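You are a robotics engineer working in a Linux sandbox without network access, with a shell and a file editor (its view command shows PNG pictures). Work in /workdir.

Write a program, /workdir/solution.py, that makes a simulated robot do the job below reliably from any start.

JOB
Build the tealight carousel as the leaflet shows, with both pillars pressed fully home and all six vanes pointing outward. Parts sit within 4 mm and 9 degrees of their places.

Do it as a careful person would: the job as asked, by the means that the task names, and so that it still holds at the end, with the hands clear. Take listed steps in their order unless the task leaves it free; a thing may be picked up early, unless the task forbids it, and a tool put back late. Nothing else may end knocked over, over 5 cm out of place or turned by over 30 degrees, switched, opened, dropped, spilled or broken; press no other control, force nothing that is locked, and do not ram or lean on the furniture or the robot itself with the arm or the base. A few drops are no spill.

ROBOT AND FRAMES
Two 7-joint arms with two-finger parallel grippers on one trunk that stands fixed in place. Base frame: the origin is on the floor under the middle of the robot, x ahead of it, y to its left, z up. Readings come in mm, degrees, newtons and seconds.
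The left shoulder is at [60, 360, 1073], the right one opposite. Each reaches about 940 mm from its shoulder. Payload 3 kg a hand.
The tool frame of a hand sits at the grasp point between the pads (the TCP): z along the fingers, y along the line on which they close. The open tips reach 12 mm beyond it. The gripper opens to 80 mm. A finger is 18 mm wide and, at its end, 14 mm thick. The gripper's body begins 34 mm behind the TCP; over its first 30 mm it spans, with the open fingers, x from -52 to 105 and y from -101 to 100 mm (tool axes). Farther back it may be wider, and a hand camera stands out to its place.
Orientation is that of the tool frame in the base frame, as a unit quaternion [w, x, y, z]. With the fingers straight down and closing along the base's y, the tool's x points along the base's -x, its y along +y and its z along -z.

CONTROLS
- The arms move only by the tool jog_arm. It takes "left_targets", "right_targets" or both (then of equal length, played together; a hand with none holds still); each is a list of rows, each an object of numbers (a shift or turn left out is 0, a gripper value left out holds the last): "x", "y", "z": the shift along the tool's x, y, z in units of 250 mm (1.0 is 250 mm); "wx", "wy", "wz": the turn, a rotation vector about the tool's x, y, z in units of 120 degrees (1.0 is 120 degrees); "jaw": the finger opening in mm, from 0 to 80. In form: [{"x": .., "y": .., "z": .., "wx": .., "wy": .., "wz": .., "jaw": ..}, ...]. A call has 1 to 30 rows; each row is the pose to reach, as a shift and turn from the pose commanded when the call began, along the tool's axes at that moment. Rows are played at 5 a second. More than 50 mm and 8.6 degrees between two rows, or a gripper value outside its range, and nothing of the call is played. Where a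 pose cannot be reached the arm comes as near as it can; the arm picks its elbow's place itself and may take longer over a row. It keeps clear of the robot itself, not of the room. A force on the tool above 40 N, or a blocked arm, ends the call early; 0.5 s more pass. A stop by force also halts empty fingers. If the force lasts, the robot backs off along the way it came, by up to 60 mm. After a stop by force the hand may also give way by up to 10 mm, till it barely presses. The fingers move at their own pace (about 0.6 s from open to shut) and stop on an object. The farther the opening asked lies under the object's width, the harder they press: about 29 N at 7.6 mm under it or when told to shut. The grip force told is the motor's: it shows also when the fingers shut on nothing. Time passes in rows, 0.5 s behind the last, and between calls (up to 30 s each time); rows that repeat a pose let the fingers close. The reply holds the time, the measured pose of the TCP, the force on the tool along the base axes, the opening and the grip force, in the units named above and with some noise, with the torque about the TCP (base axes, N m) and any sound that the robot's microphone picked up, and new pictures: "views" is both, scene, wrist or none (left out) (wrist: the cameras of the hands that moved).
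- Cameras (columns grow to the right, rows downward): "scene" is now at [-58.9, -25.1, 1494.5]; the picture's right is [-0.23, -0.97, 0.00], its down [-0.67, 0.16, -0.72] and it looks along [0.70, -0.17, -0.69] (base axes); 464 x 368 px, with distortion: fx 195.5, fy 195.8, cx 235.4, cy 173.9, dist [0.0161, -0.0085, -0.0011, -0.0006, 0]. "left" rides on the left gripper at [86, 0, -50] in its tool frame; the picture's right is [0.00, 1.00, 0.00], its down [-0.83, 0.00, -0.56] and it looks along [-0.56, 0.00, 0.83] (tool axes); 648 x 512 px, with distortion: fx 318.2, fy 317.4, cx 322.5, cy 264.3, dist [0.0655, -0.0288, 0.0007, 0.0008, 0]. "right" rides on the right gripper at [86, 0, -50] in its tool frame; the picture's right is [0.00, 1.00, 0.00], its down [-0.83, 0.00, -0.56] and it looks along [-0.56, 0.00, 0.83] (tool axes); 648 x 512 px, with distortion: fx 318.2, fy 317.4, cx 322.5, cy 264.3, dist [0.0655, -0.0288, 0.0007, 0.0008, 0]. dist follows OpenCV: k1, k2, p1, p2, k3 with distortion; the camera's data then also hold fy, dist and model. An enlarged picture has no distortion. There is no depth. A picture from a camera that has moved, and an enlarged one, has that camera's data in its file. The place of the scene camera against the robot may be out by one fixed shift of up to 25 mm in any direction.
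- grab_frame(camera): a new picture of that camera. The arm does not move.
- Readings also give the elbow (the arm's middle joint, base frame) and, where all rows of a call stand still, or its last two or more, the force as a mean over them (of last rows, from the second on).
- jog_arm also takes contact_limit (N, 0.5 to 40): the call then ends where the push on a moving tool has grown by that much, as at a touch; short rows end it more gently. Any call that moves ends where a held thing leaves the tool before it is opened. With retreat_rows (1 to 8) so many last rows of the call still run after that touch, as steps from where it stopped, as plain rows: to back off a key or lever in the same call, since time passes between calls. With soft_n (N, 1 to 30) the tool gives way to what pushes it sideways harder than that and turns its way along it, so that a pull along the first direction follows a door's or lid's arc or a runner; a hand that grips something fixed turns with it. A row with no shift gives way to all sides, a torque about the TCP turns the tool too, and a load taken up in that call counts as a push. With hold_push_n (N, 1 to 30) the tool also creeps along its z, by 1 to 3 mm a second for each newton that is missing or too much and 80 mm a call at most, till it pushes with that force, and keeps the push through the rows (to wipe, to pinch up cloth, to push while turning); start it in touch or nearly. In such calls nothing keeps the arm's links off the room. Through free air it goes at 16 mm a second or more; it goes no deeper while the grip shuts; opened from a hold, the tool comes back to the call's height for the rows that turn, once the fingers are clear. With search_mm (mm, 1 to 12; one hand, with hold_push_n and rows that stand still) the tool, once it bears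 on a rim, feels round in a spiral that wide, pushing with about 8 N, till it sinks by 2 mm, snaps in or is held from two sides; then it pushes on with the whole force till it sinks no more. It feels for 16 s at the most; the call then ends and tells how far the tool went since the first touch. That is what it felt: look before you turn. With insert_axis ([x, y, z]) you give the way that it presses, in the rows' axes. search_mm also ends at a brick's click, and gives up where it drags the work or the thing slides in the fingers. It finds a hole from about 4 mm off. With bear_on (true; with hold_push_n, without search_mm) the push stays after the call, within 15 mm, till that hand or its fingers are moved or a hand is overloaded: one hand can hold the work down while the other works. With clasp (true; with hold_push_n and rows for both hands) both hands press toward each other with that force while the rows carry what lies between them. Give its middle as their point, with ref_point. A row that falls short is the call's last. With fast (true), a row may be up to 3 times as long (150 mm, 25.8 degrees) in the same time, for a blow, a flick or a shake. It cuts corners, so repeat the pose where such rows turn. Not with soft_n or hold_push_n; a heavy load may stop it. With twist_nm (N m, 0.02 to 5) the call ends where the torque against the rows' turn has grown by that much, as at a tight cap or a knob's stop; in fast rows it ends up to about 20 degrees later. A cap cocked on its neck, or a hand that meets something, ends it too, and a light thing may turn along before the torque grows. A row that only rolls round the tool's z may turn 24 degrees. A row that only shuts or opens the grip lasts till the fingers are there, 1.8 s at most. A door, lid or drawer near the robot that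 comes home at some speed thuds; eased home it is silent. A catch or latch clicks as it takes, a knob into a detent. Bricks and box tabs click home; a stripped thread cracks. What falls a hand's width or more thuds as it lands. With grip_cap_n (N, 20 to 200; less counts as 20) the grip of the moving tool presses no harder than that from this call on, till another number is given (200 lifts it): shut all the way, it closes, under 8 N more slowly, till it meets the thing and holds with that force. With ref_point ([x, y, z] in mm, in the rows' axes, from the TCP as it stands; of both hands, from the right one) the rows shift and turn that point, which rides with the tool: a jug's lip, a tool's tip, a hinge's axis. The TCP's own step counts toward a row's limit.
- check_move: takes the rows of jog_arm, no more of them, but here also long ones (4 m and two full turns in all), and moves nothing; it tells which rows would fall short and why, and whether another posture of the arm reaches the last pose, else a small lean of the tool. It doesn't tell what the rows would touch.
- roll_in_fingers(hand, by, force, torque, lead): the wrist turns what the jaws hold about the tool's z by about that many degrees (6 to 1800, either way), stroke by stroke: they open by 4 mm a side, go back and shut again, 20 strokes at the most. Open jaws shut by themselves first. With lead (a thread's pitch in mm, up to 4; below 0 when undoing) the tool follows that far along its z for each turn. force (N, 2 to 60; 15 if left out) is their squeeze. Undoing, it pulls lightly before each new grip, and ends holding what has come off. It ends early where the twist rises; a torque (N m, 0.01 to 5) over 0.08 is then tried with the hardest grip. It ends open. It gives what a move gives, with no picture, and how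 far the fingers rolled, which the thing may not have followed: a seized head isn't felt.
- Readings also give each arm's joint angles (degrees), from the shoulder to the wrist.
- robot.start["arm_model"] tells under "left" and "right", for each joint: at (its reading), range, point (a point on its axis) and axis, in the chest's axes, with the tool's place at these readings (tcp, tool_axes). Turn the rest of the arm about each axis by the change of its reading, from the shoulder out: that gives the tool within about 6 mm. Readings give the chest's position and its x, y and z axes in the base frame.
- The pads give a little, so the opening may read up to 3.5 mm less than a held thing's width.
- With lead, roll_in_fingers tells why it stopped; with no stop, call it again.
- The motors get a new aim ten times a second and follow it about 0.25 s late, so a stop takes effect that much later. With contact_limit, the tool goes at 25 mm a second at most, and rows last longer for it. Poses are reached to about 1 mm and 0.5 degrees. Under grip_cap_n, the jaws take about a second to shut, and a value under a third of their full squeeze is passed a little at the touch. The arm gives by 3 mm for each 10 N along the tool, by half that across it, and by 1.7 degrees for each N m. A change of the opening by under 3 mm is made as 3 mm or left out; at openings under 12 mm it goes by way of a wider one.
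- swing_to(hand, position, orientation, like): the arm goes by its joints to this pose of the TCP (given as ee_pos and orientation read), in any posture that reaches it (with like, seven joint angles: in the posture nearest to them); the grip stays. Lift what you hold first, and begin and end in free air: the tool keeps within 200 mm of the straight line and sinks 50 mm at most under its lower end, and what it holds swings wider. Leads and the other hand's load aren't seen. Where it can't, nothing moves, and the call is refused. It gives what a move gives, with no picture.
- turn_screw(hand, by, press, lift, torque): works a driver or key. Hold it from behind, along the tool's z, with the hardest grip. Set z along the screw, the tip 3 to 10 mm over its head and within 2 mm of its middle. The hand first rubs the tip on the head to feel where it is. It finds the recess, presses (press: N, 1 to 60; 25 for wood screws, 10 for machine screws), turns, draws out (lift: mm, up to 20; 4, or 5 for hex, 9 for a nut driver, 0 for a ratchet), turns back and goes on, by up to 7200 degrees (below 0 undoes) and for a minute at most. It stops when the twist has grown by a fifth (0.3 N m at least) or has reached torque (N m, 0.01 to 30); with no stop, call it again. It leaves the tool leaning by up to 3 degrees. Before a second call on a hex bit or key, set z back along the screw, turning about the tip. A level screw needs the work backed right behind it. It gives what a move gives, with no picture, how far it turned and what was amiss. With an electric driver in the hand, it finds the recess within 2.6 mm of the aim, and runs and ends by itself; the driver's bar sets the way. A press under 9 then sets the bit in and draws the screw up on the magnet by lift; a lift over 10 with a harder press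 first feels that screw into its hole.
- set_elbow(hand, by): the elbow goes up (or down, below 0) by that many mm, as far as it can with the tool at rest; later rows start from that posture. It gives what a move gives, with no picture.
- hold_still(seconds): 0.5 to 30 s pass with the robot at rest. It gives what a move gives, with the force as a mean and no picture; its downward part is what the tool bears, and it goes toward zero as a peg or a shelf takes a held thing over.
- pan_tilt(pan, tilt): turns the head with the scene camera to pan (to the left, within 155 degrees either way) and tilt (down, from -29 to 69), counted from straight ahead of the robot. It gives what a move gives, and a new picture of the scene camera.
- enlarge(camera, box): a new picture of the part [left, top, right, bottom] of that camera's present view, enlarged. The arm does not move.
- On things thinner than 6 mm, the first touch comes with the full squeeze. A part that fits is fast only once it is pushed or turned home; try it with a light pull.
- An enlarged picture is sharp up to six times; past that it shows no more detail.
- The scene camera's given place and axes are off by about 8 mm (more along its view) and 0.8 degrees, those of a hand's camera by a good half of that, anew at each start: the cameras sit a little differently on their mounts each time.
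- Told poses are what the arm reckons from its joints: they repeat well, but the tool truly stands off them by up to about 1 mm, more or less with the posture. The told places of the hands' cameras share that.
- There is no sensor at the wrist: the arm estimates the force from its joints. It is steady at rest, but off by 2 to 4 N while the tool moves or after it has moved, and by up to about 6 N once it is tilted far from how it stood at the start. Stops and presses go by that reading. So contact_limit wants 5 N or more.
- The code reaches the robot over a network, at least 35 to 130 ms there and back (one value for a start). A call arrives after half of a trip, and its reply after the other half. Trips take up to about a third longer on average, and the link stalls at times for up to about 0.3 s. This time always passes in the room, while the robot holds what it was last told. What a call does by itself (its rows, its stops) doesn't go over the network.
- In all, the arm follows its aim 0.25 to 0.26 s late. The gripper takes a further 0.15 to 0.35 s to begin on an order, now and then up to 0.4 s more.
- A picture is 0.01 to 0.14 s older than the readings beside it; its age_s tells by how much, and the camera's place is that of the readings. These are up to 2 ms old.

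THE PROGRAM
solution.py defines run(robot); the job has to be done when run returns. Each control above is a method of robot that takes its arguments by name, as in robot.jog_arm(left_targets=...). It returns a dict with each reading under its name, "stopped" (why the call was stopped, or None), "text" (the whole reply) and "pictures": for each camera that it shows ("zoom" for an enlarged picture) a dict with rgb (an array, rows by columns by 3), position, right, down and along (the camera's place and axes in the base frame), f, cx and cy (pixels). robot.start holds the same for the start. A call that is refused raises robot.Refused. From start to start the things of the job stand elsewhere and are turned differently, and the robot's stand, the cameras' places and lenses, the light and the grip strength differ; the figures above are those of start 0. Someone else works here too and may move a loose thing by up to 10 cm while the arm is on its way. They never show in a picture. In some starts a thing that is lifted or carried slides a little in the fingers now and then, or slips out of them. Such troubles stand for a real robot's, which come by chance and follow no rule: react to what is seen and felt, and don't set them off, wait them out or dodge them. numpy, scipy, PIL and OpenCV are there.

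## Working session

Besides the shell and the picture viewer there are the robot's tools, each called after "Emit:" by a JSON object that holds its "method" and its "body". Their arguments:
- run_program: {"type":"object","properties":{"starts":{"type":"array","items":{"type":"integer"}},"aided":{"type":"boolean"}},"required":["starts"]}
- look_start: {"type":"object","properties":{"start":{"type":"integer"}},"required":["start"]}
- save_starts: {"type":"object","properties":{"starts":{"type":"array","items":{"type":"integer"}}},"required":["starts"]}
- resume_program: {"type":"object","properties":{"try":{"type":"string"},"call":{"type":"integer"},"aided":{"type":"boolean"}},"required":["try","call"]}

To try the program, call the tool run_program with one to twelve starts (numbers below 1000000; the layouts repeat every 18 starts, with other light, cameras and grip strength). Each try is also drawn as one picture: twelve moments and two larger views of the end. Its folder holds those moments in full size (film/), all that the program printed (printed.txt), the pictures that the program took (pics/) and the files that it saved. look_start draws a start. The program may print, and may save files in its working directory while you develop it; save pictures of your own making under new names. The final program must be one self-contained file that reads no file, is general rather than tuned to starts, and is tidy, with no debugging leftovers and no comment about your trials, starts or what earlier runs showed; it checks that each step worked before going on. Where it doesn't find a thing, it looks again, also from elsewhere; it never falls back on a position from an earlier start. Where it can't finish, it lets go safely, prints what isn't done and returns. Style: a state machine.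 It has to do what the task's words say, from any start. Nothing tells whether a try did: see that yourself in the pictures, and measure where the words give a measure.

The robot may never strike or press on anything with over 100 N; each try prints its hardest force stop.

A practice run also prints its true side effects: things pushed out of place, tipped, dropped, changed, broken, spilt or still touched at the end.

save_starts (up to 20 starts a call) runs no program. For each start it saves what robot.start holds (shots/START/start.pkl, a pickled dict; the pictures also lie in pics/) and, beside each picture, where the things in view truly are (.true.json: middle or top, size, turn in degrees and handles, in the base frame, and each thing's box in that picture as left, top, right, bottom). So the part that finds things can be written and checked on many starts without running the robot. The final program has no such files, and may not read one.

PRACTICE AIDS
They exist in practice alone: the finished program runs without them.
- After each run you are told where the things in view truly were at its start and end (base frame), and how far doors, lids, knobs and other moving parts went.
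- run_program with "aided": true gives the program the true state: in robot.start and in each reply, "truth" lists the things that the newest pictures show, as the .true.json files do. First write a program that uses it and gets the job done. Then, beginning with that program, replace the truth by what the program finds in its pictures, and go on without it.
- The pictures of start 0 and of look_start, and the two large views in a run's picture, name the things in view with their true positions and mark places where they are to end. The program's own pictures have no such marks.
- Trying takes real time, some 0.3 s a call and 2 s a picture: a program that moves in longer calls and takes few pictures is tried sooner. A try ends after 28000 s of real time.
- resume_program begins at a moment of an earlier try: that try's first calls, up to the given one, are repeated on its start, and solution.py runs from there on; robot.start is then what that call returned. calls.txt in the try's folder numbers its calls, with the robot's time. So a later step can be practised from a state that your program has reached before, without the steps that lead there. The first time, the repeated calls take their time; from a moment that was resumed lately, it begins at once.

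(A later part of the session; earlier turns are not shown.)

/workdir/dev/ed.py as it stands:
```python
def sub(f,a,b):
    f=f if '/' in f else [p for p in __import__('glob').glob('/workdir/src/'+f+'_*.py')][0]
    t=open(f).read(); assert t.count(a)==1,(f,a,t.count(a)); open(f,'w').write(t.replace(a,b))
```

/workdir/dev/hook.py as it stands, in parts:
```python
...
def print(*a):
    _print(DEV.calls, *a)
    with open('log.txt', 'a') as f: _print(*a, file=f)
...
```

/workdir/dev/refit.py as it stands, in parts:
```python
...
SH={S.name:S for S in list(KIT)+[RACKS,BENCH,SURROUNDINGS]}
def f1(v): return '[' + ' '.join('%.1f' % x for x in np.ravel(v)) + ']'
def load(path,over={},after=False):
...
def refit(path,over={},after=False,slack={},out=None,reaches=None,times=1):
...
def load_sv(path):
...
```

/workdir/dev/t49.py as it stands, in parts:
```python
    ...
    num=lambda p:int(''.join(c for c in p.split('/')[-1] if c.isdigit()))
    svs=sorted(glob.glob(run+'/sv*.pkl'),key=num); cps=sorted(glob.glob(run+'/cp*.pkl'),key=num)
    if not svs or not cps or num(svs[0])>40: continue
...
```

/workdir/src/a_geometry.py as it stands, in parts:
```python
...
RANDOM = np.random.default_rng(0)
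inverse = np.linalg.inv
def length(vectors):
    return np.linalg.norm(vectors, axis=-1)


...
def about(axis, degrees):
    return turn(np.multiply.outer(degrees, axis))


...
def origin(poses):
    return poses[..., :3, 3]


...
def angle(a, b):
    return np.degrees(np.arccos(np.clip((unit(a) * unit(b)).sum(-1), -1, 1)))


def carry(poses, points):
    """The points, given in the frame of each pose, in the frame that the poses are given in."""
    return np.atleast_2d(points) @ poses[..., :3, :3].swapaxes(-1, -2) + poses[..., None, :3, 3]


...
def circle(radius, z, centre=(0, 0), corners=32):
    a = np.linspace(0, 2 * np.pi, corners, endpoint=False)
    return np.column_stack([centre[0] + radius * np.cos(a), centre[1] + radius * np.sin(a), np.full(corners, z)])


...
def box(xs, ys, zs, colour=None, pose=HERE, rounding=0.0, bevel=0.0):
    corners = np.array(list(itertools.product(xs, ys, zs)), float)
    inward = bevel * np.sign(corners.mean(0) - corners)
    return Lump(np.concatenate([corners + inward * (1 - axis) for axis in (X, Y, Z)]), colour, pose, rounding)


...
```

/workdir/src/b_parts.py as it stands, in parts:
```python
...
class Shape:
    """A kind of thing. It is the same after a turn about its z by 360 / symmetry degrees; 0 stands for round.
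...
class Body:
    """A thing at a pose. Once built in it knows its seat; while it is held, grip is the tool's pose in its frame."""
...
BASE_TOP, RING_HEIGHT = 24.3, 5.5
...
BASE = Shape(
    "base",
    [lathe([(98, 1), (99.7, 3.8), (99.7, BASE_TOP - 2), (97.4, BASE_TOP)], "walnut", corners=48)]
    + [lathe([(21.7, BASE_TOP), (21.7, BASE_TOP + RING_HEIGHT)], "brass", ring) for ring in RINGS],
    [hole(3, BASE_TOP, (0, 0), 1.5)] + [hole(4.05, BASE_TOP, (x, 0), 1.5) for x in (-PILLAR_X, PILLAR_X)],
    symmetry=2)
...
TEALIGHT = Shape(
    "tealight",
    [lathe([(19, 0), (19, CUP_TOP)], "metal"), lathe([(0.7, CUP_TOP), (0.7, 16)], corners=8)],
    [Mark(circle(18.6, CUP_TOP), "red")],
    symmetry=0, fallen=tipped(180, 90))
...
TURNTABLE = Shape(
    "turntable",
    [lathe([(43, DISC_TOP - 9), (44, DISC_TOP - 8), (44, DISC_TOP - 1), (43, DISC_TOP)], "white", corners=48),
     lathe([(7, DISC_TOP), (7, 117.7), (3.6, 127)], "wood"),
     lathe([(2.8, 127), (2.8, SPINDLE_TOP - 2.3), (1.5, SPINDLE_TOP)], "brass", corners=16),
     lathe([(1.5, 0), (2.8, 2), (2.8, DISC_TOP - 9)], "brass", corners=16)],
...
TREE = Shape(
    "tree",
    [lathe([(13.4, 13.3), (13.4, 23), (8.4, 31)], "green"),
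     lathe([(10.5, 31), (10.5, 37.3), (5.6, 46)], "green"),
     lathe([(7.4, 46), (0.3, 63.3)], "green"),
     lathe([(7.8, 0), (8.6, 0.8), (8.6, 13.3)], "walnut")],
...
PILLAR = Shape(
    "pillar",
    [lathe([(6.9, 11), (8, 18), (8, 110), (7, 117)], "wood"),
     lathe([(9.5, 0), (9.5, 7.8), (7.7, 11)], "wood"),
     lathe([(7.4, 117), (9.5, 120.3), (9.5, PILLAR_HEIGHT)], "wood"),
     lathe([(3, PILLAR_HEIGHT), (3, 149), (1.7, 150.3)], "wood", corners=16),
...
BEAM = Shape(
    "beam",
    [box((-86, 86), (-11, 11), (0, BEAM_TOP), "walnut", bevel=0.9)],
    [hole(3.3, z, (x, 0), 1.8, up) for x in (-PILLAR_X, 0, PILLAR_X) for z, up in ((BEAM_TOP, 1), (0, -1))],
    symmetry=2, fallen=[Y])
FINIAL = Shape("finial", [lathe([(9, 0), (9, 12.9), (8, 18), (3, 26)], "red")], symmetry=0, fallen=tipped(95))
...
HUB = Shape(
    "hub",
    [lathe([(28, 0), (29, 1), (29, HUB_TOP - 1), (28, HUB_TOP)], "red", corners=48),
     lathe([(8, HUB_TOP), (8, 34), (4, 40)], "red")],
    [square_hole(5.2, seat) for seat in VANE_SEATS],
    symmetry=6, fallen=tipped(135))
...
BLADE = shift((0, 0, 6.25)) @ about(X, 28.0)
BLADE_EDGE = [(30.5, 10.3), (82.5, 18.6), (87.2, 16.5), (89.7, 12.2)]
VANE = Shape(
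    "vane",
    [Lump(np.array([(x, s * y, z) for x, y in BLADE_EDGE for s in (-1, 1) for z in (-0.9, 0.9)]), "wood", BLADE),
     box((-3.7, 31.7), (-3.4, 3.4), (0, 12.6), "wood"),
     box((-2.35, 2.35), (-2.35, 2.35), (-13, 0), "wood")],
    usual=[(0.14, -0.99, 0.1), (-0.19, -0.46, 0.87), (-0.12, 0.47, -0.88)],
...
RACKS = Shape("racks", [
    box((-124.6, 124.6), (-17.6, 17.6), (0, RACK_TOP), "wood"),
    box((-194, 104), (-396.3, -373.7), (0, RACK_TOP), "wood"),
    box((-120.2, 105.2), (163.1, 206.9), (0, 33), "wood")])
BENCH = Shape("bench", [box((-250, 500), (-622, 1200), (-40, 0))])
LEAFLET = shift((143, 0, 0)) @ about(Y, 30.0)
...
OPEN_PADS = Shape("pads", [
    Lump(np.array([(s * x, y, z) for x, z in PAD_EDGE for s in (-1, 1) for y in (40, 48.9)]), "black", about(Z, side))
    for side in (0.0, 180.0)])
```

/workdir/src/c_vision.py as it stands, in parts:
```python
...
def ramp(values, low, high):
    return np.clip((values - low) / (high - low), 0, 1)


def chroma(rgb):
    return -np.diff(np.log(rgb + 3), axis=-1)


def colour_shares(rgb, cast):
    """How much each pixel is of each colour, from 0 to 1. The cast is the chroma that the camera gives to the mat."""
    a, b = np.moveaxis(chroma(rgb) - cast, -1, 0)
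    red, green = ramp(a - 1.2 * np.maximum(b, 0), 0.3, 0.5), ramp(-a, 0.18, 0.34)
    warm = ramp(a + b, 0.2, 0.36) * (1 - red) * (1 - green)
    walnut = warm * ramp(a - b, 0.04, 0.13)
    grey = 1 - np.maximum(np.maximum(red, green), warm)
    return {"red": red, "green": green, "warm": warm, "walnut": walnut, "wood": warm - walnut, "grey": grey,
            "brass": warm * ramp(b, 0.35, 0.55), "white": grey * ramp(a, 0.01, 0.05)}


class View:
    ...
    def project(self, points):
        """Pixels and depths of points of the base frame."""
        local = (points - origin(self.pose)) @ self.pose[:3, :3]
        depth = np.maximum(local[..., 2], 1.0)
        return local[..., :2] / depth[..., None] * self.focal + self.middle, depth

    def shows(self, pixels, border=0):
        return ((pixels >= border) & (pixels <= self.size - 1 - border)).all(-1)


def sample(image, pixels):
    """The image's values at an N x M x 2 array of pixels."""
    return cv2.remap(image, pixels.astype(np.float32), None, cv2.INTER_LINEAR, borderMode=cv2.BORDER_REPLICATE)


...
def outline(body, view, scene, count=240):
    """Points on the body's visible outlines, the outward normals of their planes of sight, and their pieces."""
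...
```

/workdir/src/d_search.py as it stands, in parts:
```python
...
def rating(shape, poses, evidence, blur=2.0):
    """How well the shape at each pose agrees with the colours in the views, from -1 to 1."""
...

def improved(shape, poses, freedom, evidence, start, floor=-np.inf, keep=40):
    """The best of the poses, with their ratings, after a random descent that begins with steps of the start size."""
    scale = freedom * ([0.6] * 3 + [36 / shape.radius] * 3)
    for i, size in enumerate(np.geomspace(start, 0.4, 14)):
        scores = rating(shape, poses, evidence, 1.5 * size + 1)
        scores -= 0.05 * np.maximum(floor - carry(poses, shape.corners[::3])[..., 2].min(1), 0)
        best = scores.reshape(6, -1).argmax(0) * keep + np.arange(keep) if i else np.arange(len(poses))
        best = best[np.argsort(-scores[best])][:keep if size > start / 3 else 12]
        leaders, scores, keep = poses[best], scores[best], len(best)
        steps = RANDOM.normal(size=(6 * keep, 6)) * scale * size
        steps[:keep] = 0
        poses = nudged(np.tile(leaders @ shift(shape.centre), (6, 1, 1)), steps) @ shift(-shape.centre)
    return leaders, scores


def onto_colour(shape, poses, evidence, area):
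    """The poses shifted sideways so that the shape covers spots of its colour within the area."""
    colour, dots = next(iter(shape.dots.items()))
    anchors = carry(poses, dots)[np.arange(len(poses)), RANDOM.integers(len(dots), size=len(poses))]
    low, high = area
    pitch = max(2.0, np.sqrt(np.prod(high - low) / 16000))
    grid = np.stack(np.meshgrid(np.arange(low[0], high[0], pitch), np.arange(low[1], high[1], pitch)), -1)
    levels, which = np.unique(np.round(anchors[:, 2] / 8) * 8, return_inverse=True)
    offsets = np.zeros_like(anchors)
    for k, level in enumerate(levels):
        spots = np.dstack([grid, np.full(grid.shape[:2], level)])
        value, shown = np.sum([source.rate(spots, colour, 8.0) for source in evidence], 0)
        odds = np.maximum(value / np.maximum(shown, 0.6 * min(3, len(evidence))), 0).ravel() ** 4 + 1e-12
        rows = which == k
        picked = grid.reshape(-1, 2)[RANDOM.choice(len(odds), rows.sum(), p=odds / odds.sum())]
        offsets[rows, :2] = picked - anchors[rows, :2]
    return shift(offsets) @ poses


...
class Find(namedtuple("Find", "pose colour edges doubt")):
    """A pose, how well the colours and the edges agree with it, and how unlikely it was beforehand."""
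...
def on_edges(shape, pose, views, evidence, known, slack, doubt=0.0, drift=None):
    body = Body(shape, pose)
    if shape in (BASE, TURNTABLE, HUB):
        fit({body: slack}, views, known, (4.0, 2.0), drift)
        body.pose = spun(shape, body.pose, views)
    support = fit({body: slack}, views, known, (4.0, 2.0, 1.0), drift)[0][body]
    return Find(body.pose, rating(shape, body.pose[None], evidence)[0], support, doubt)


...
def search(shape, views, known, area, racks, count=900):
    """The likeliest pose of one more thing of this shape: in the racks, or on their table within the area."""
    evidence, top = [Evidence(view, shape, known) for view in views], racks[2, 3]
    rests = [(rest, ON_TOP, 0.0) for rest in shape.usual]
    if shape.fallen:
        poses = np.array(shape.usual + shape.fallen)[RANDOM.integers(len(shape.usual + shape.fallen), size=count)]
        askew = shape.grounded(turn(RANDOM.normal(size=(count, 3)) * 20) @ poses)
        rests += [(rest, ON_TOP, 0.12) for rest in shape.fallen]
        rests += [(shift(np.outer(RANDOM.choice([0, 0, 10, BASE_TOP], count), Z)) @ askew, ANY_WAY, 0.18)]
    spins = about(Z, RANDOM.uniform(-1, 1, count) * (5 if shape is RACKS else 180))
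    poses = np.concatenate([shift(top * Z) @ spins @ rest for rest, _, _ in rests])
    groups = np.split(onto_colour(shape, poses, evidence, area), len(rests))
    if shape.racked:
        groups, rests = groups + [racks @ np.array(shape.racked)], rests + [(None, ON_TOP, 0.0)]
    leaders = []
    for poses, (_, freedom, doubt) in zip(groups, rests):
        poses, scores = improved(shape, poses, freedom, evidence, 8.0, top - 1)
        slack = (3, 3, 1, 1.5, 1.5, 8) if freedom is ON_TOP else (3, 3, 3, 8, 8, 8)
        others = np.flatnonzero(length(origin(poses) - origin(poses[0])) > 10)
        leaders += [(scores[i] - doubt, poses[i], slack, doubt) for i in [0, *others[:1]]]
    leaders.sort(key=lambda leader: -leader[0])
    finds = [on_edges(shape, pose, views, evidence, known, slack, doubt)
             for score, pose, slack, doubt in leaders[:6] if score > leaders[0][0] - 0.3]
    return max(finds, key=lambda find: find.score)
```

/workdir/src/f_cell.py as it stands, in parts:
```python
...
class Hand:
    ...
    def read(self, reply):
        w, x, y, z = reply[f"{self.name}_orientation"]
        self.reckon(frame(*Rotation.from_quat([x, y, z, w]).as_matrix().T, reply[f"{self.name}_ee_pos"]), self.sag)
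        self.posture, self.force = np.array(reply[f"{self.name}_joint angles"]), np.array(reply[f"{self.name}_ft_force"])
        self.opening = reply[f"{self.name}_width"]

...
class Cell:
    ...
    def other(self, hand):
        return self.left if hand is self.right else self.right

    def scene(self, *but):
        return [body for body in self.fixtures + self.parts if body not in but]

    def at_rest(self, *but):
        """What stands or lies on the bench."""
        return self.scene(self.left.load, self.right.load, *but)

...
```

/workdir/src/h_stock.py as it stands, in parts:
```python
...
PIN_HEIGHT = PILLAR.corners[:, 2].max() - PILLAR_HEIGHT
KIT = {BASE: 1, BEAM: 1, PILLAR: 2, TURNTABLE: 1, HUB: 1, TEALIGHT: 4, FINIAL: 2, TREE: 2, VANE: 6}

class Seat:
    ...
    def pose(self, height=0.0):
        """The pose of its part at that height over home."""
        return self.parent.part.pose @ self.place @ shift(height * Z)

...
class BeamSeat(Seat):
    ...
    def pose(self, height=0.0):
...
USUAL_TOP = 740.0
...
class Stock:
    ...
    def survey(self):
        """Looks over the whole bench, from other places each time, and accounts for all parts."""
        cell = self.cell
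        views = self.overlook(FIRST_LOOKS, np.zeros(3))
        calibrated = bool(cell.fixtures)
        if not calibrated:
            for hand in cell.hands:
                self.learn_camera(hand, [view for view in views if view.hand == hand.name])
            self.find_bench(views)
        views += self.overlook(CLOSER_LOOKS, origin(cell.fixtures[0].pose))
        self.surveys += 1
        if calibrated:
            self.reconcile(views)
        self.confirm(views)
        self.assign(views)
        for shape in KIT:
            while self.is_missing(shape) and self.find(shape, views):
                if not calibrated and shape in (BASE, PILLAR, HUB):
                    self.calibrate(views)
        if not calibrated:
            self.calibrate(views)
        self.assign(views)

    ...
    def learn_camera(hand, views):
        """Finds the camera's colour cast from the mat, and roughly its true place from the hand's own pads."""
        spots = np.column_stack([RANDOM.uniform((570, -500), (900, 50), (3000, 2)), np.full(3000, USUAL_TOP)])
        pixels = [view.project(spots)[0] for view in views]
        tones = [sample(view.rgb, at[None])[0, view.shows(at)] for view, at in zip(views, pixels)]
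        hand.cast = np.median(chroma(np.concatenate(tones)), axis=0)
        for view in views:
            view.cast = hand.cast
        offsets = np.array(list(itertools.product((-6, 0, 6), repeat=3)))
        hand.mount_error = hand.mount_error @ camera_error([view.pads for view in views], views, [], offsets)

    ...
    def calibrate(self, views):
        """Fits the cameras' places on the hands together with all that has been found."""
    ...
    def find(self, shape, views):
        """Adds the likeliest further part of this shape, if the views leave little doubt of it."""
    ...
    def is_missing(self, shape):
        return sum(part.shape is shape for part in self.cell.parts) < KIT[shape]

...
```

```bash
cd /workdir && cat > dev/t50.py <<'E'
exec(open('/workdir/dev/refit.py').read())
ims=[]
for run in sys.argv[1:]:
    num=lambda p:int(''.join(c for c in p.split('/')[-1] if c.isdigit()))
    b,views=load_sv(sorted(glob.glob(f'runs/{run}/sv*.pkl'),key=num)[0])
    spots = np.column_stack([RANDOM.uniform((570, -500), (900, 50), (3000, 2)), np.full(3000, USUAL_TOP)])
    for i,v in enumerate(views):
        at=v.project(spots)[0]; t=sample(v.rgb,at[None])[0,v.shows(at)]
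        c=chroma(t); print(run,i,v.hand,len(t),np.round(v.cast,2).tolist(),np.round(np.percentile(c[:,0],[10,25,50,75]),2).tolist(),np.round(np.percentile(c[:,1],[10,25,50,75]),2).tolist()) if len(t) else 0
    ims.append(np.hstack([cv2.resize(views[i].rgb[::-1,::-1,::-1].astype('u1'),(432,341)) for i in (0,3,1)]))
cv2.imwrite('dev/mont.png',np.vstack(ims))
E
python3 dev/t50.py 024_start15 024_start16
```

```text
024_start15 0 left 1377 [0.09000000357627869, 0.15000000596046448] [-0.06, -0.05, 0.21, 0.37] [0.08, 0.1, 0.21, 0.43]
024_start15 1 right 2988 [0.0, 0.14000000059604645] [-0.02, -0.01, 0.0, 0.34] [0.11, 0.12, 0.15, 0.36]
024_start15 2 right 2802 [0.0, 0.14000000059604645] [-0.02, -0.01, 0.01, 0.32] [0.1, 0.12, 0.15, 0.31]
024_start15 3 left 2365 [0.09000000357627869, 0.15000000596046448] [-0.06, -0.05, 0.04, 0.36] [0.08, 0.1, 0.14, 0.39]
024_start15 4 left 1495 [0.09000000357627869, 0.15000000596046448] [-0.06, -0.05, 0.02, 0.28] [0.07, 0.09, 0.12, 0.34]
024_start15 5 left 3000 [0.09000000357627869, 0.15000000596046448] [-0.05, -0.04, 0.18, 0.34] [0.09, 0.12, 0.21, 0.43]
024_start15 6 right 1697 [0.0, 0.14000000059604645] [-0.01, -0.0, 0.03, 0.32] [0.12, 0.14, 0.18, 0.27]
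024_start15 7 right 1572 [0.0, 0.14000000059604645] [-0.01, -0.01, 0.01, 0.3] [0.12, 0.13, 0.16, 0.29]
024_start15 8 right 1901 [0.0, 0.14000000059604645] [-0.02, -0.01, 0.12, 0.33] [0.1, 0.11, 0.14, 0.27]
024_start16 0 left 1422 [0.019999999552965164, 0.12999999523162842] [-0.02, -0.0, 0.04, 0.31] [0.09, 0.11, 0.14, 0.4]
024_start16 1 right 2985 [0.0, 0.14000000059604645] [-0.02, -0.02, 0.01, 0.33] [0.1, 0.11, 0.14, 0.39]
024_start16 2 right 2785 [0.0, 0.14000000059604645] [-0.02, -0.02, 0.01, 0.33] [0.1, 0.11, 0.14, 0.35]
024_start16 3 left 2374 [0.019999999552965164, 0.12999999523162842] [-0.02, -0.01, 0.02, 0.39] [0.09, 0.1, 0.13, 0.38]
024_start16 4 left 1745 [0.019999999552965164, 0.12999999523162842] [-0.02, -0.01, 0.02, 0.25] [0.07, 0.09, 0.11, 0.24]
024_start16 5 left 3000 [0.019999999552965164, 0.12999999523162842] [-0.02, -0.01, 0.09, 0.37] [0.08, 0.1, 0.15, 0.41]
024_start16 6 right 1456 [0.0, 0.14000000059604645] [-0.02, -0.01, 0.23, 0.34] [0.11, 0.13, 0.22, 0.31]
024_start16 7 right 1280 [0.0, 0.14000000059604645] [-0.02, -0.01, 0.03, 0.33] [0.11, 0.12, 0.16, 0.31]
024_start16 8 right 2119 [0.0, 0.14000000059604645] [-0.03, -0.02, 0.02, 0.32] [0.1, 0.11, 0.13, 0.27]
```

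View /workdir/dev/mont.png

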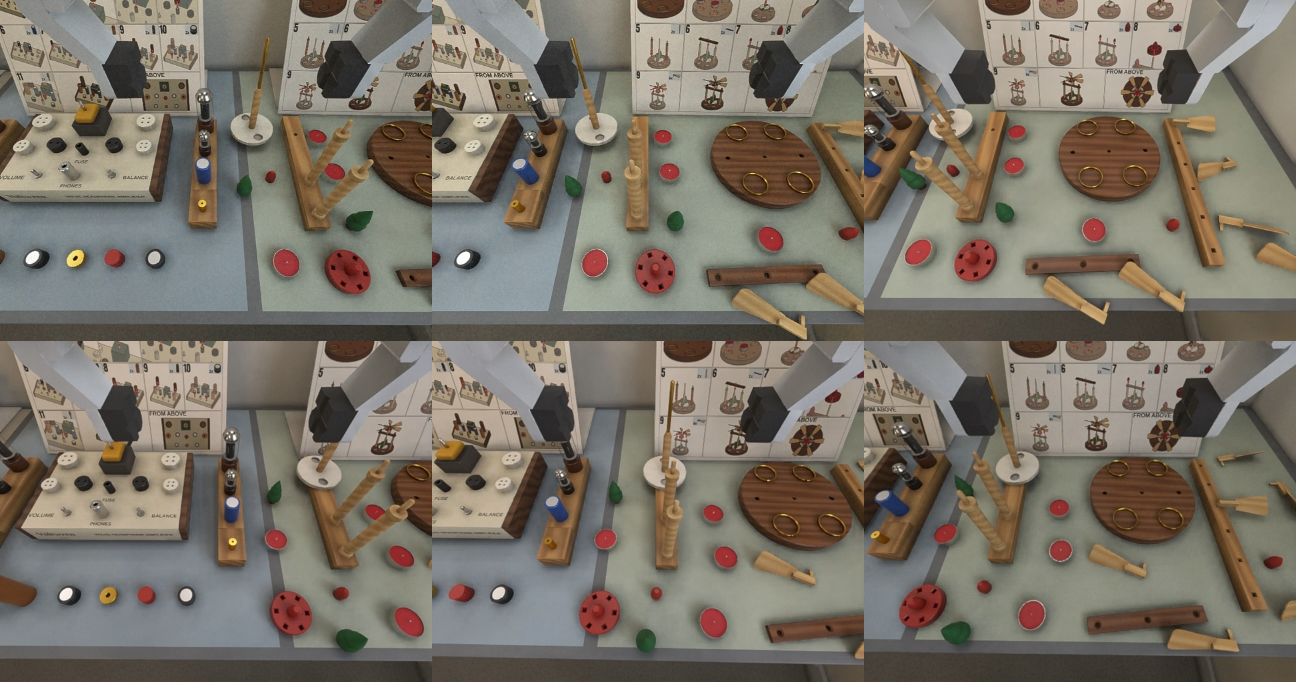

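```bash
cd /workdir && cp -r src /tmp/src_024 && cat dev/ed.py && cat > /tmp/e.py <<'E'
exec(open('/workdir/dev/ed.py').read())
# colour cast
sub('h','''        tones = [sample(view.rgb, at[None])[0, view.shows(at)] for view, at in zip(views, pixels)]
        hand.cast = np.median(chroma(np.concatenate(tones)), axis=0)
''','''        tones = chroma(np.concatenate([sample(view.rgb, at[None])[0, view.shows(at)] for view, at in zip(views, pixels)]))
        hand.cast = np.median(tones[tones.sum(1) < np.percentile(tones.sum(1), 20) + 0.12], axis=0)
''')
sub('c','ramp(-a, 0.18, 0.34)','ramp(-a, 0.16, 0.32)')
sub('c','ramp(a + b, 0.2, 0.36)','ramp(a + b, 0.23, 0.39)')
sub('c','ramp(b, 0.35, 0.55), "white": grey * ramp(a, 0.01, 0.05)','ramp(b, 0.37, 0.57), "white": grey * ramp(a, 0.01, 0.045)')
# search
sub('d','''def improved(shape, poses, freedom, evidence, start, floor=-np.inf, keep=40):
    """The best of the poses, with their ratings, after a random descent that begins with steps of the start size."""
    scale = freedom * ([0.6] * 3 + [36 / shape.radius] * 3)
    for i, size in enumerate(np.geomspace(start, 0.4, 14)):
        scores = rating(shape, poses, evidence, 1.5 * size + 1)
        scores -= 0.05 * np.maximum(floor - carry(poses, shape.corners[::3])[..., 2].min(1), 0)
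''','''def improved(shape, poses, freedom, evidence, edge, start=8.0, keep=40):
    """The best of the poses, with their ratings, after a random descent. The edge is a point on the table's front edge."""
    scale = freedom * ([0.6] * 3 + [36 / shape.radius] * 3)
    for i, size in enumerate(np.geomspace(start, 0.4, 14)):
        corners = carry(poses, shape.corners[::3]) - edge
        sunk = np.minimum(corners[..., 0], -corners[..., 2]).max(1)
        scores = rating(shape, poses, evidence, 1.5 * size + 1) - 0.05 * np.maximum(sunk - 1, 0)
''')
sub('d','''    """The poses shifted sideways so that the shape covers spots of its colour within the area."""
    colour, dots = next(iter(shape.dots.items()))
''','''    """The poses shifted sideways so that the shape covers spots of its colour within the area."""
    dots = shape.dots[colour]
''')
sub('d','def onto_colour(shape, poses, evidence, area):','def onto_colour(shape, colour, poses, evidence, area):')
sub('d','''    groups = np.split(onto_colour(shape, poses, evidence, area), len(rests))
''','''    colours = list(shape.dots)[:2 if shape is TURNTABLE else 1]
    for i, colour in enumerate(colours):
        poses[i::len(colours)] = onto_colour(shape, colour, poses[i::len(colours)], evidence, area)
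    groups = np.split(poses, len(rests))
''')
sub('d','RANDOM.choice([0, 0, 10, BASE_TOP], count)','RANDOM.choice([-10, 0, 0, 10, BASE_TOP], count)')
sub('d','improved(shape, poses, freedom, evidence, 8.0, top - 1)','improved(shape, poses, freedom, evidence, carry(racks, FRONT * X)[0])')
sub('d','''    return Find(body.pose, rating(shape, body.pose[None], evidence)[0], support, doubt)
''','''    doubt += any(other.shape is shape and length(other.centre - body.centre) < 8 for other in known if shape is not RACKS)
    return Find(body.pose, rating(shape, body.pose[None], evidence)[0], support, doubt)
''')
sub('b','''BENCH = Shape("bench", [box((-250, 500)''','''FRONT = -250.0
BENCH = Shape("bench", [box((FRONT, 500)''')
sub('h','''            while self.is_missing(shape) and self.find(shape, views):
''','''            while self.is_missing(shape) and any(self.find(shape, views) for _ in range(3)):
''')
E
python3 /tmp/e.py; grep -n "improved(\|onto_colour(" src/*.py; grep -n "search(RACKS" src/*.py
```

```text
def sub(f,a,b):
    f=f if '/' in f else [p for p in __import__('glob').glob('/workdir/src/'+f+'_*.py')][0]
    t=open(f).read(); assert t.count(a)==1,(f,a,t.count(a)); open(f,'w').write(t.replace(a,b))
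src/d_search.py:60:def improved(shape, poses, freedom, evidence, edge, start=8.0, keep=40):
src/d_search.py:76:def onto_colour(shape, colour, poses, evidence, area):
src/d_search.py:173:        poses[i::len(colours)] = onto_colour(shape, colour, poses[i::len(colours)], evidence, area)
src/d_search.py:179:        poses, scores = improved(shape, poses, freedom, evidence, carry(racks, FRONT * X)[0])
src/h_stock.py:178:        found = search(RACKS, views, [], IN_REACH, shift(USUAL_TOP * Z))
```

```bash
cd /workdir && cat dev/par.sh; cat > dev/t51.py <<'E'
"""replay of the first survey of runs"""
exec(open('/workdir/dev/refit.py').read())
import time
num=lambda p:int(''.join(c for c in p.split('/')[-1] if c.isdigit()))
_search=search
for run in sys.argv[1:]:
    t0=time.time(); run=glob.glob('runs/*_start'+run)[-1] if run.isdigit() else 'runs/'+run
    b,views=load_sv(sorted(glob.glob(run+'/sv*.pkl'),key=num)[0]); c=b.cell; st=b.stock; out=[]
    old=pickle.load(open(sorted(glob.glob(run+'/cp*.pkl'),key=num)[0],'rb'))
    for v in views: v.pads=Body(OPEN_PADS,v.blockers[0].pose)
    for h in c.hands:
        vs=[v for v in views[:4] if v.hand==h.name]
        spots = np.column_stack([RANDOM.uniform((570, -500), (900, 50), (3000, 2)), np.full(3000, USUAL_TOP)])
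        pixels = [view.project(spots)[0] for view in vs]
        tones = chroma(np.concatenate([sample(view.rgb, at[None])[0, view.shows(at)] for view, at in zip(vs, pixels)]))
        cast = np.median(tones[tones.sum(1) < np.percentile(tones.sum(1), 20) + 0.12], axis=0)
        for v in views:
            if v.hand==h.name: v.cast=cast
    def search(shape,*a,**k):
        f=_search(shape,*a,**k)
        if f.score<1.25: out.append('%s c%.2f e%.2f d%.2f %s'%(shape.name,*f[1:],f1(origin(f.pose))))
        return f
    for shape in KIT:
        while st.is_missing(shape) and any(st.find(shape, views) for _ in range(3)):
            if shape in (BASE, PILLAR, HUB): st.calibrate(views)
    st.calibrate(views)
    for p in c.parts:
        o=[Body(SH[n],q) for n,q in old['parts'] if n==p.shape.name]
        q=min(o,key=lambda q:length(q.centre-p.centre),default=None)
        if q is None or length(q.centre-p.centre)>2.5 or angle(q.pose[:3,2],p.pose[:3,2])>8: out.append('DIFF %s %s tilt %.0f was %s'%(p.shape.name,f1(p.centre),angle(p.pose[:3,2],Z),q and (f1(q.centre),round(angle(q.pose[:3,2],Z)))))
    print(run[5:],len(c.parts),'%ds'%(time.time()-t0),' | '.join(out),flush=True)
    pickle.dump([('racks',c.fixtures[0].pose)]+[(p.shape.name,p.pose) for p in c.parts],open('dev/new%s.pkl'%run.split('start')[1],'wb'))
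E
W=560 dev/par.sh dev/t51.py "4 16 3 0 1 2 6 7 17" "024_start15 5 8 9 10 11 12 13 14"
```

```text
#!/bin/bash
# par.sh script "args A" "args B"
export OMP_NUM_THREADS=1 OPENBLAS_NUM_THREADS=1; cd /workdir
python3 $1 $2 > dev/a.log 2>&1 & python3 $1 $3 > dev/b.log 2>&1; wait; cat dev/a.log dev/b.log | sed 's/np.float..//g' | cut -c1-${W:-900}
024_start4 20 38s beam c0.53 e0.56 d0.00 [604.0 -264.4 739.7] | tree c0.34 e0.91 d0.00 [887.0 61.2 740.3]
024_start16 20 36s 
024_start3 20 38s 
020_start0 20 38s tree c0.32 e0.92 d0.00 [853.5 57.0 739.4] | vane c0.64 e0.58 d0.00 [889.7 -497.1 743.3]
023_start1 20 40s 
023_start2 20 38s tree c0.32 e0.92 d0.00 [840.6 37.8 739.9]
021_start6 20 40s tree c0.35 e0.89 d0.00 [748.8 68.0 740.4]
021_start7 20 40s 
024_start17 20 38s 
024_start15 20 38s DIFF turntable [878.6 115.6 844.4] tilt 0 was None
023_start5 20 37s beam c0.31 e0.75 d0.00 [593.8 -136.0 740.1] | DIFF beam [593.2 -136.1 744.1] tilt 2 was None
024_start8 20 38s vane c0.80 e0.33 d0.00 [618.4 -436.7 743.8]
024_start9 20 40s 
022_start10 20 37s 
021_start11 20 39s 
023_start12 20 39s 
024_start13 20 41s 
024_start14 20 35s base c0.54 e0.66 d0.00 [805.1 -248.5 740.0]
```

```bash
cd /workdir && cat > dev/t52.py <<'E'
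exec(open('/workdir/dev/refit.py').read())
num=lambda p:int(''.join(c for c in p.split('/')[-1] if c.isdigit()))
run=sys.argv[1]; s=run.split('start')[1]; P=np.array(sys.argv[2:5],float)
b,views=load_sv(sorted(glob.glob(f'runs/{run}/sv*.pkl'),key=num)[0]); c=b.cell; st=b.stock
lay=pickle.load(open(f'dev/new{s}.pkl','rb')); c.parts=[Body(SH[n],p) for n,p in lay[1:]]
for v in views: v.pads=Body(OPEN_PADS,v.blockers[0].pose); v.cast=v.cast-(0.015,0.025)
st.calibrate(views)
part=min(c.parts,key=lambda p:length(p.centre-P)); c.parts.remove(part); print(part.shape.name,f1(part.centre),np.round(part.pose[:3,2],2).tolist())
_on=on_edges
def on_edges(shape,pose,*a,**k):
    f=_on(shape,pose,*a,**k); print('   ',f1(carry(f.pose,shape.centre)),np.round(f.pose[:3,2],2).tolist(),np.round(f[1:],2).tolist()); return f
area = origin(c.fixtures[0].pose)[:2] + np.array([(-260, -620), (185, 200)])
for _ in range(3):
    print('search'); f=search(part.shape,views,c.at_rest(),area,c.fixtures[0].pose)
c.parts.append(Body(part.shape,f.pose))
half=70; ims=[]
views=sorted([v for v in views if v.shows(v.project(P[None])[0],25)[0]],key=lambda v:v.project(P[None])[1][0])[:4]
for v in views:
    px,d=v.project(P[None]); r=half*v.focal/d[0]; k=170/r
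    M=np.array([[k,0,170-k*px[0,0]],[0,k,170-k*px[0,1]]]); im=cv2.warpAffine(np.clip(v.rgb[...,::-1]*1.2,0,255).astype('u1'),M,(340,340),flags=cv2.INTER_CUBIC)
    for q in c.parts:
        pts=outline(q,v,c.scene(),100)[0]
        if len(pts):
            for x,y in v.project(carry(q.pose,pts))[0]@M[:,:2].T+M[:,2]: cv2.circle(im,(int(x*16),int(y*16)),8,(255,255,0),-1,cv2.LINE_AA,4)
    ims.append(im[::-1,::-1])
cv2.imwrite('dev/mont.png',np.hstack(ims))
E
python3 dev/t52.py 024_start4 573 -211 745
```

```text
vane [569.9 -206.4 753.3] [0.33, -0.39, -0.86]
search
    [573.4 -211.2 749.3] [-0.6, 0.79, 0.1] [0.66, 0.31, 0.0]
    [570.3 -206.2 753.2] [0.21, -0.42, -0.88] [0.64, 0.63, 0.0]
    [571.5 -210.3 745.8] [-0.09, 0.49, 0.87] [0.55, 0.55, 0.0]
    [569.8 -206.5 753.2] [0.33, -0.39, -0.86] [0.69, 0.85, 0.18]
    [569.6 -205.7 750.3] [0.41, -0.59, -0.7] [0.67, 0.64, 0.12]
    [573.0 -210.9 746.4] [-0.43, 0.77, 0.47] [0.62, 0.41, 0.12]
search
    [573.4 -211.2 749.4] [-0.6, 0.79, 0.1] [0.66, 0.31, 0.0]
    [570.4 -206.2 752.8] [0.2, -0.43, -0.88] [0.64, 0.61, 0.0]
    [571.5 -210.2 745.8] [-0.09, 0.49, 0.87] [0.55, 0.55, 0.0]
    [569.6 -205.7 750.4] [0.41, -0.59, -0.7] [0.67, 0.64, 0.12]
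    [569.8 -206.4 753.2] [0.34, -0.4, -0.85] [0.68, 0.86, 0.18]
    [573.0 -210.9 746.4] [-0.43, 0.77, 0.47] [0.62, 0.41, 0.12]
search
    [573.3 -211.1 749.5] [-0.6, 0.79, 0.1] [0.65, 0.31, 0.0]
    [570.3 -206.2 753.1] [0.21, -0.42, -0.88] [0.64, 0.63, 0.0]
    [571.5 -210.2 745.8] [-0.09, 0.49, 0.87] [0.55, 0.55, 0.0]
    [569.6 -205.7 750.3] [0.41, -0.59, -0.7] [0.67, 0.64, 0.12]
    [573.0 -210.9 746.4] [-0.43, 0.77, 0.47] [0.62, 0.41, 0.12]
    [573.1 -210.3 744.9] [-0.34, 0.4, 0.85] [0.67, 0.94, 0.18]
```

View /workdir/dev/mont.png

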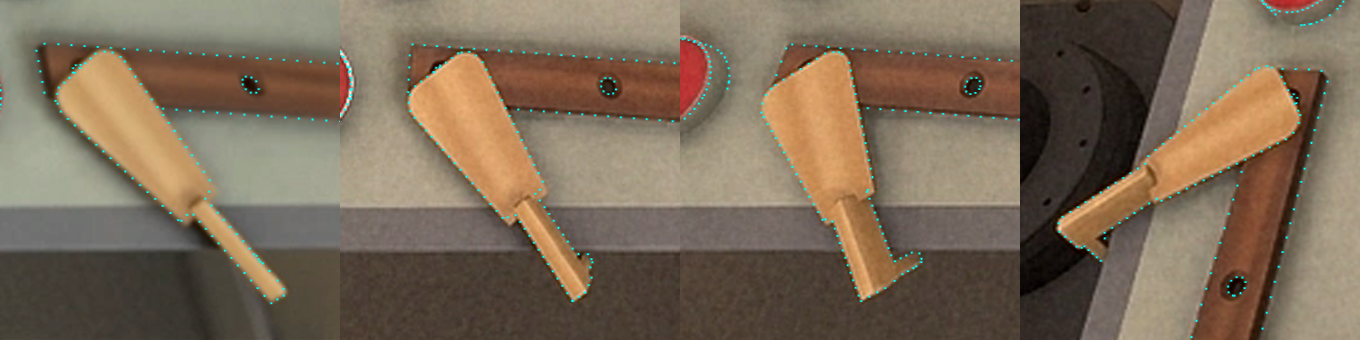

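```bash
cd /workdir && cat > /tmp/e.py <<'E'
exec(open('/workdir/dev/ed.py').read())
sub('d','''    return max(finds, key=lambda find: find.score)
''','''    if shape is VANE:
        best = max(finds, key=lambda find: find.score)
        finds.append(on_edges(shape, best.pose @ VANE_FLIP, views, evidence, known, (3, 3, 3, 8, 8, 8), best.doubt + 0.03))
    return max(finds, key=lambda find: find.score)
''')
sub('b','''BLADE_EDGE = [(30.5, 10.3),''','''# Turned over like this, a vane differs only by its peg.
VANE_FLIP = BLADE @ about(X, 180.0) @ inverse(BLADE)
BLADE_EDGE = [(30.5, 10.3),''')
sub('h','KIT = {BASE: 1, BEAM: 1, PILLAR: 2, TURNTABLE: 1, HUB: 1, TEALIGHT: 4, FINIAL: 2, TREE: 2, VANE: 6}','KIT = {BASE: 1, PILLAR: 2, TURNTABLE: 1, HUB: 1, TEALIGHT: 4, FINIAL: 2, VANE: 6, BEAM: 1, TREE: 2}')
E
python3 /tmp/e.py; W=560 dev/par.sh dev/t51.py "4 16 3 0 1 2 6 7 17" "024_start15 024_start5 8 9 10 11 12 13 14"
```

```text
024_start4 20 37s tree c0.31 e0.91 d0.00 [887.0 61.4 740.3] | DIFF vane [573.1 -210.3 744.8] tilt 31 was ('[569.8 -206.4 753.2]', 149)
024_start16 20 35s 
024_start3 20 34s 
020_start0 20 33s vane c0.57 e0.59 d0.00 [890.0 -497.2 743.3] | tree c0.32 e0.91 d0.00 [853.5 57.1 739.4]
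023_start1 20 36s 
023_start2 20 36s tree c0.32 e0.92 d0.00 [840.6 37.9 739.9]
021_start6 20 38s tree c0.35 e0.89 d0.00 [748.8 68.0 740.5]
021_start7 20 37s vane c0.44 e0.76 d0.00 [786.7 -481.2 743.5]
024_start17 20 39s 
024_start15 20 35s DIFF turntable [878.6 115.6 844.5] tilt 0 was None
024_start5 20 35s 
024_start8 20 34s DIFF vane [582.2 -454.3 756.5] tilt 23 was ('[581.1 -455.5 751.9]', 85)
024_start9 20 33s 
022_start10 20 34s vane c0.55 e0.68 d0.00 [835.5 -485.5 743.6]
021_start11 20 35s 
023_start12 20 37s 
024_start13 20 37s tree c0.36 e0.88 d0.00 [675.6 43.7 740.3]
024_start14 20 37s base c0.54 e0.66 d0.00 [805.0 -248.6 740.2]
```

```bash
cd /workdir && python3 dev/t52.py 024_start8 582 -455 755 | tail -8; python3 - <<'E'
import json,glob
for f in sorted(glob.glob('/workdir/shots/8/pics/*.true.json')):
    d=json.load(open(f)); d=d['things'] if isinstance(d,dict) and 'things' in d else d
    for t in d:
        if any(k in t.get('name','') for k in('vane','beam')) and t['centre'][0]<660: print(f[-20:],{k:v for k,v in t.items() if k!='box'})
E
```

```text
search
    [586.2 -455.8 745.8] [-0.12, 0.48, 0.87] [0.8, 0.37, 0.0]
    [578.9 -458.4 750.1] [0.47, -0.88, 0.1] [0.78, 0.33, 0.0]
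    [579.5 -455.3 750.3] [0.19, -0.44, -0.88] [0.71, 0.42, 0.0]
    [587.6 -460.5 749.4] [-0.6, 0.79, 0.1] [0.68, 0.36, 0.0]
    [573.2 -445.7 764.0] [0.73, -0.68, -0.06] [0.8, 0.37, 0.18]
    [579.2 -452.1 765.3] [0.3, -0.26, -0.92] [0.91, 0.83, 0.18]
    [581.9 -454.5 756.6] [-0.29, 0.25, 0.92] [0.92, 0.91, 0.21]
s/000_left.true.json {'name': 'cross beam', 'centre': [573.0, -239.0, 745.0], 'size': [172.0, 22.0, 10.0], 'yaw': 91.0, 'tilt': 0, 'foot_top_z': [740.0, 750.0]}
s/000_left.true.json {'name': 'vane', 'centre': [582.0, -455.0, 757.0], 'size': [94.0, 34.0, 29.0], 'yaw': 38.0, 'tilt': 23, 'foot_top_z': [734.0, 780.0]}
s/000_left.true.json {'name': 'vane', 'centre': [599.0, -196.0, 746.0], 'size': [94.0, 34.0, 29.0], 'yaw': 80.0, 'tilt': 30, 'foot_top_z': [716.0, 775.0]}
/000_right.true.json {'name': 'cross beam', 'centre': [573.0, -239.0, 745.0], 'size': [172.0, 22.0, 10.0], 'yaw': 91.0, 'tilt': 0, 'foot_top_z': [740.0, 750.0]}
/000_right.true.json {'name': 'vane', 'centre': [582.0, -455.0, 757.0], 'size': [94.0, 34.0, 29.0], 'yaw': 38.0, 'tilt': 23, 'foot_top_z': [734.0, 780.0]}
/000_right.true.json {'name': 'vane', 'centre': [599.0, -196.0, 746.0], 'size': [94.0, 34.0, 29.0], 'yaw': 80.0, 'tilt': 30, 'foot_top_z': [716.0, 775.0]}
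/000_scene.true.json {'name': 'cross beam', 'centre': [573.0, -239.0, 745.0], 'size': [172.0, 22.0, 10.0], 'yaw': 91.0, 'tilt': 0, 'foot_top_z': [740.0, 750.0]}
/000_scene.true.json {'name': 'vane', 'centre': [582.0, -455.0, 757.0], 'size': [94.0, 34.0, 29.0], 'yaw': 38.0, 'tilt': 23, 'foot_top_z': [734.0, 780.0]}
/000_scene.true.json {'name': 'vane', 'centre': [599.0, -196.0, 746.0], 'size': [94.0, 34.0, 29.0], 'yaw': 80.0, 'tilt': 30, 'foot_top_z': [716.0, 775.0]}
```

View /workdir/dev/mont.png

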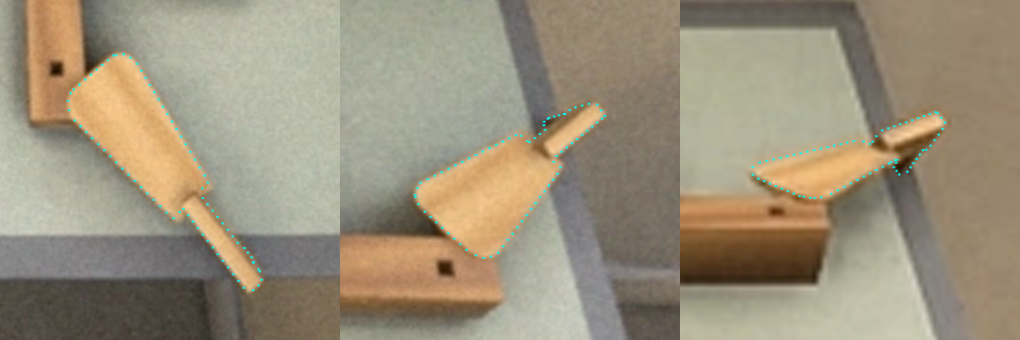

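```bash
cd /workdir && cat > /tmp/e.py <<'E'
exec(open('/workdir/dev/ed.py').read())
sub('d','''    if shape is VANE:
        best = max(finds, key=lambda find: find.score)
        finds.append(on_edges(shape, best.pose @ VANE_FLIP, views, evidence, known, (3, 3, 3, 8, 8, 8), best.doubt + 0.03))
''','''    for find in sorted(finds, key=lambda find: -find.score)[:3] if shape is VANE else ():
        finds += [on_edges(shape, pose, views, evidence, known, (4, 4, 4, 12, 12, 12), max(find.doubt, 0.1))
                  for pose in (find.pose, find.pose @ VANE_FLIP)]
''')
E
python3 /tmp/e.py; W=560 dev/par.sh dev/t51.py "4 16 3 0 1 2 6 7 17" "024_start15 024_start5 8 9 10 11 12 13 14"; cat > dev/t53.py <<'E'
exec(open('/workdir/dev/refit.py').read())
import json
for s in range(18):
    lay=pickle.load(open(f'dev/new{s}.pkl','rb')); parts=[Body(SH[n],p) for n,p in lay[1:]]; seen={}; out=[]
    for f in sorted(glob.glob(f'/workdir/shots/{s}/pics/*.true.json')):
        d=json.load(open(f)); d=d['things'] if isinstance(d,dict) and 'things' in d else d
        for t in d: seen[(t['name'],*t['centre'])]=t
    n=0
    for t in seen.values():
        ps=[p for p in parts if p.shape.name in t['name'] and 'rack' not in t['name'] and 'tilt' in t]
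        if ps and t['centre'][1]<170:
            p=min(ps,key=lambda p:length(p.centre-t['centre'])); n+=1
            if length(p.centre-t['centre'])>3 or abs(angle(p.pose[:3,2],Z)-t['tilt'])>6: out.append('%s %s tilt %.0f true %s %s'%(t['name'],f1(p.centre),angle(p.pose[:3,2],Z),t['centre'],t['tilt']))
    print(s,n,out)
E
python3 dev/t53.py
```

```text
024_start4 20 39s tree c0.31 e0.91 d0.00 [887.0 61.4 740.3] | DIFF vane [573.1 -210.3 744.8] tilt 31 was ('[569.8 -206.4 753.2]', 149)
024_start16 20 37s 
024_start3 20 37s 
020_start0 20 39s vane c0.58 e0.71 d0.10 [889.7 -497.1 743.5] | tree c0.32 e0.91 d0.00 [853.5 57.1 739.4] | DIFF vane [878.8 -538.7 746.2] tilt 79 was ('[876.5 -537.5 750.1]', 82)
023_start1 20 39s 
023_start2 20 40s tree c0.32 e0.92 d0.00 [840.6 37.9 739.9]
021_start6 20 40s tree c0.35 e0.89 d0.00 [748.8 68.0 740.5]
021_start7 20 36s vane c0.44 e0.76 d0.00 [786.7 -481.2 743.5]
024_start17 20 37s 
024_start15 20 39s DIFF turntable [878.6 115.6 844.5] tilt 0 was None
024_start5 20 41s 
024_start8 20 40s DIFF vane [582.0 -454.4 756.8] tilt 22 was ('[581.1 -455.5 751.9]', 85)
024_start9 20 40s 
022_start10 20 37s vane c0.55 e0.68 d0.00 [835.5 -485.5 743.6]
021_start11 20 39s 
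023_start12 20 38s 
024_start13 20 37s tree c0.36 e0.88 d0.00 [675.6 43.7 740.3]
024_start14 20 34s base c0.54 e0.66 d0.00 [805.0 -248.6 740.2]
0 16 []
1 16 []
2 16 []
3 16 []
4 16 []
5 16 []
6 16 []
7 16 []
8 16 []
9 16 []
10 16 []
11 16 []
12 16 []
13 16 ['finial [683.9 -540.5 750.2] tilt 0 true [683.0, -542.0, 753.0] 0']
14 16 []
15 16 []
16 16 ['finial [672.9 -473.4 749.9] tilt 1 true [674.0, -474.0, 753.0] 0']
17 16 []
```

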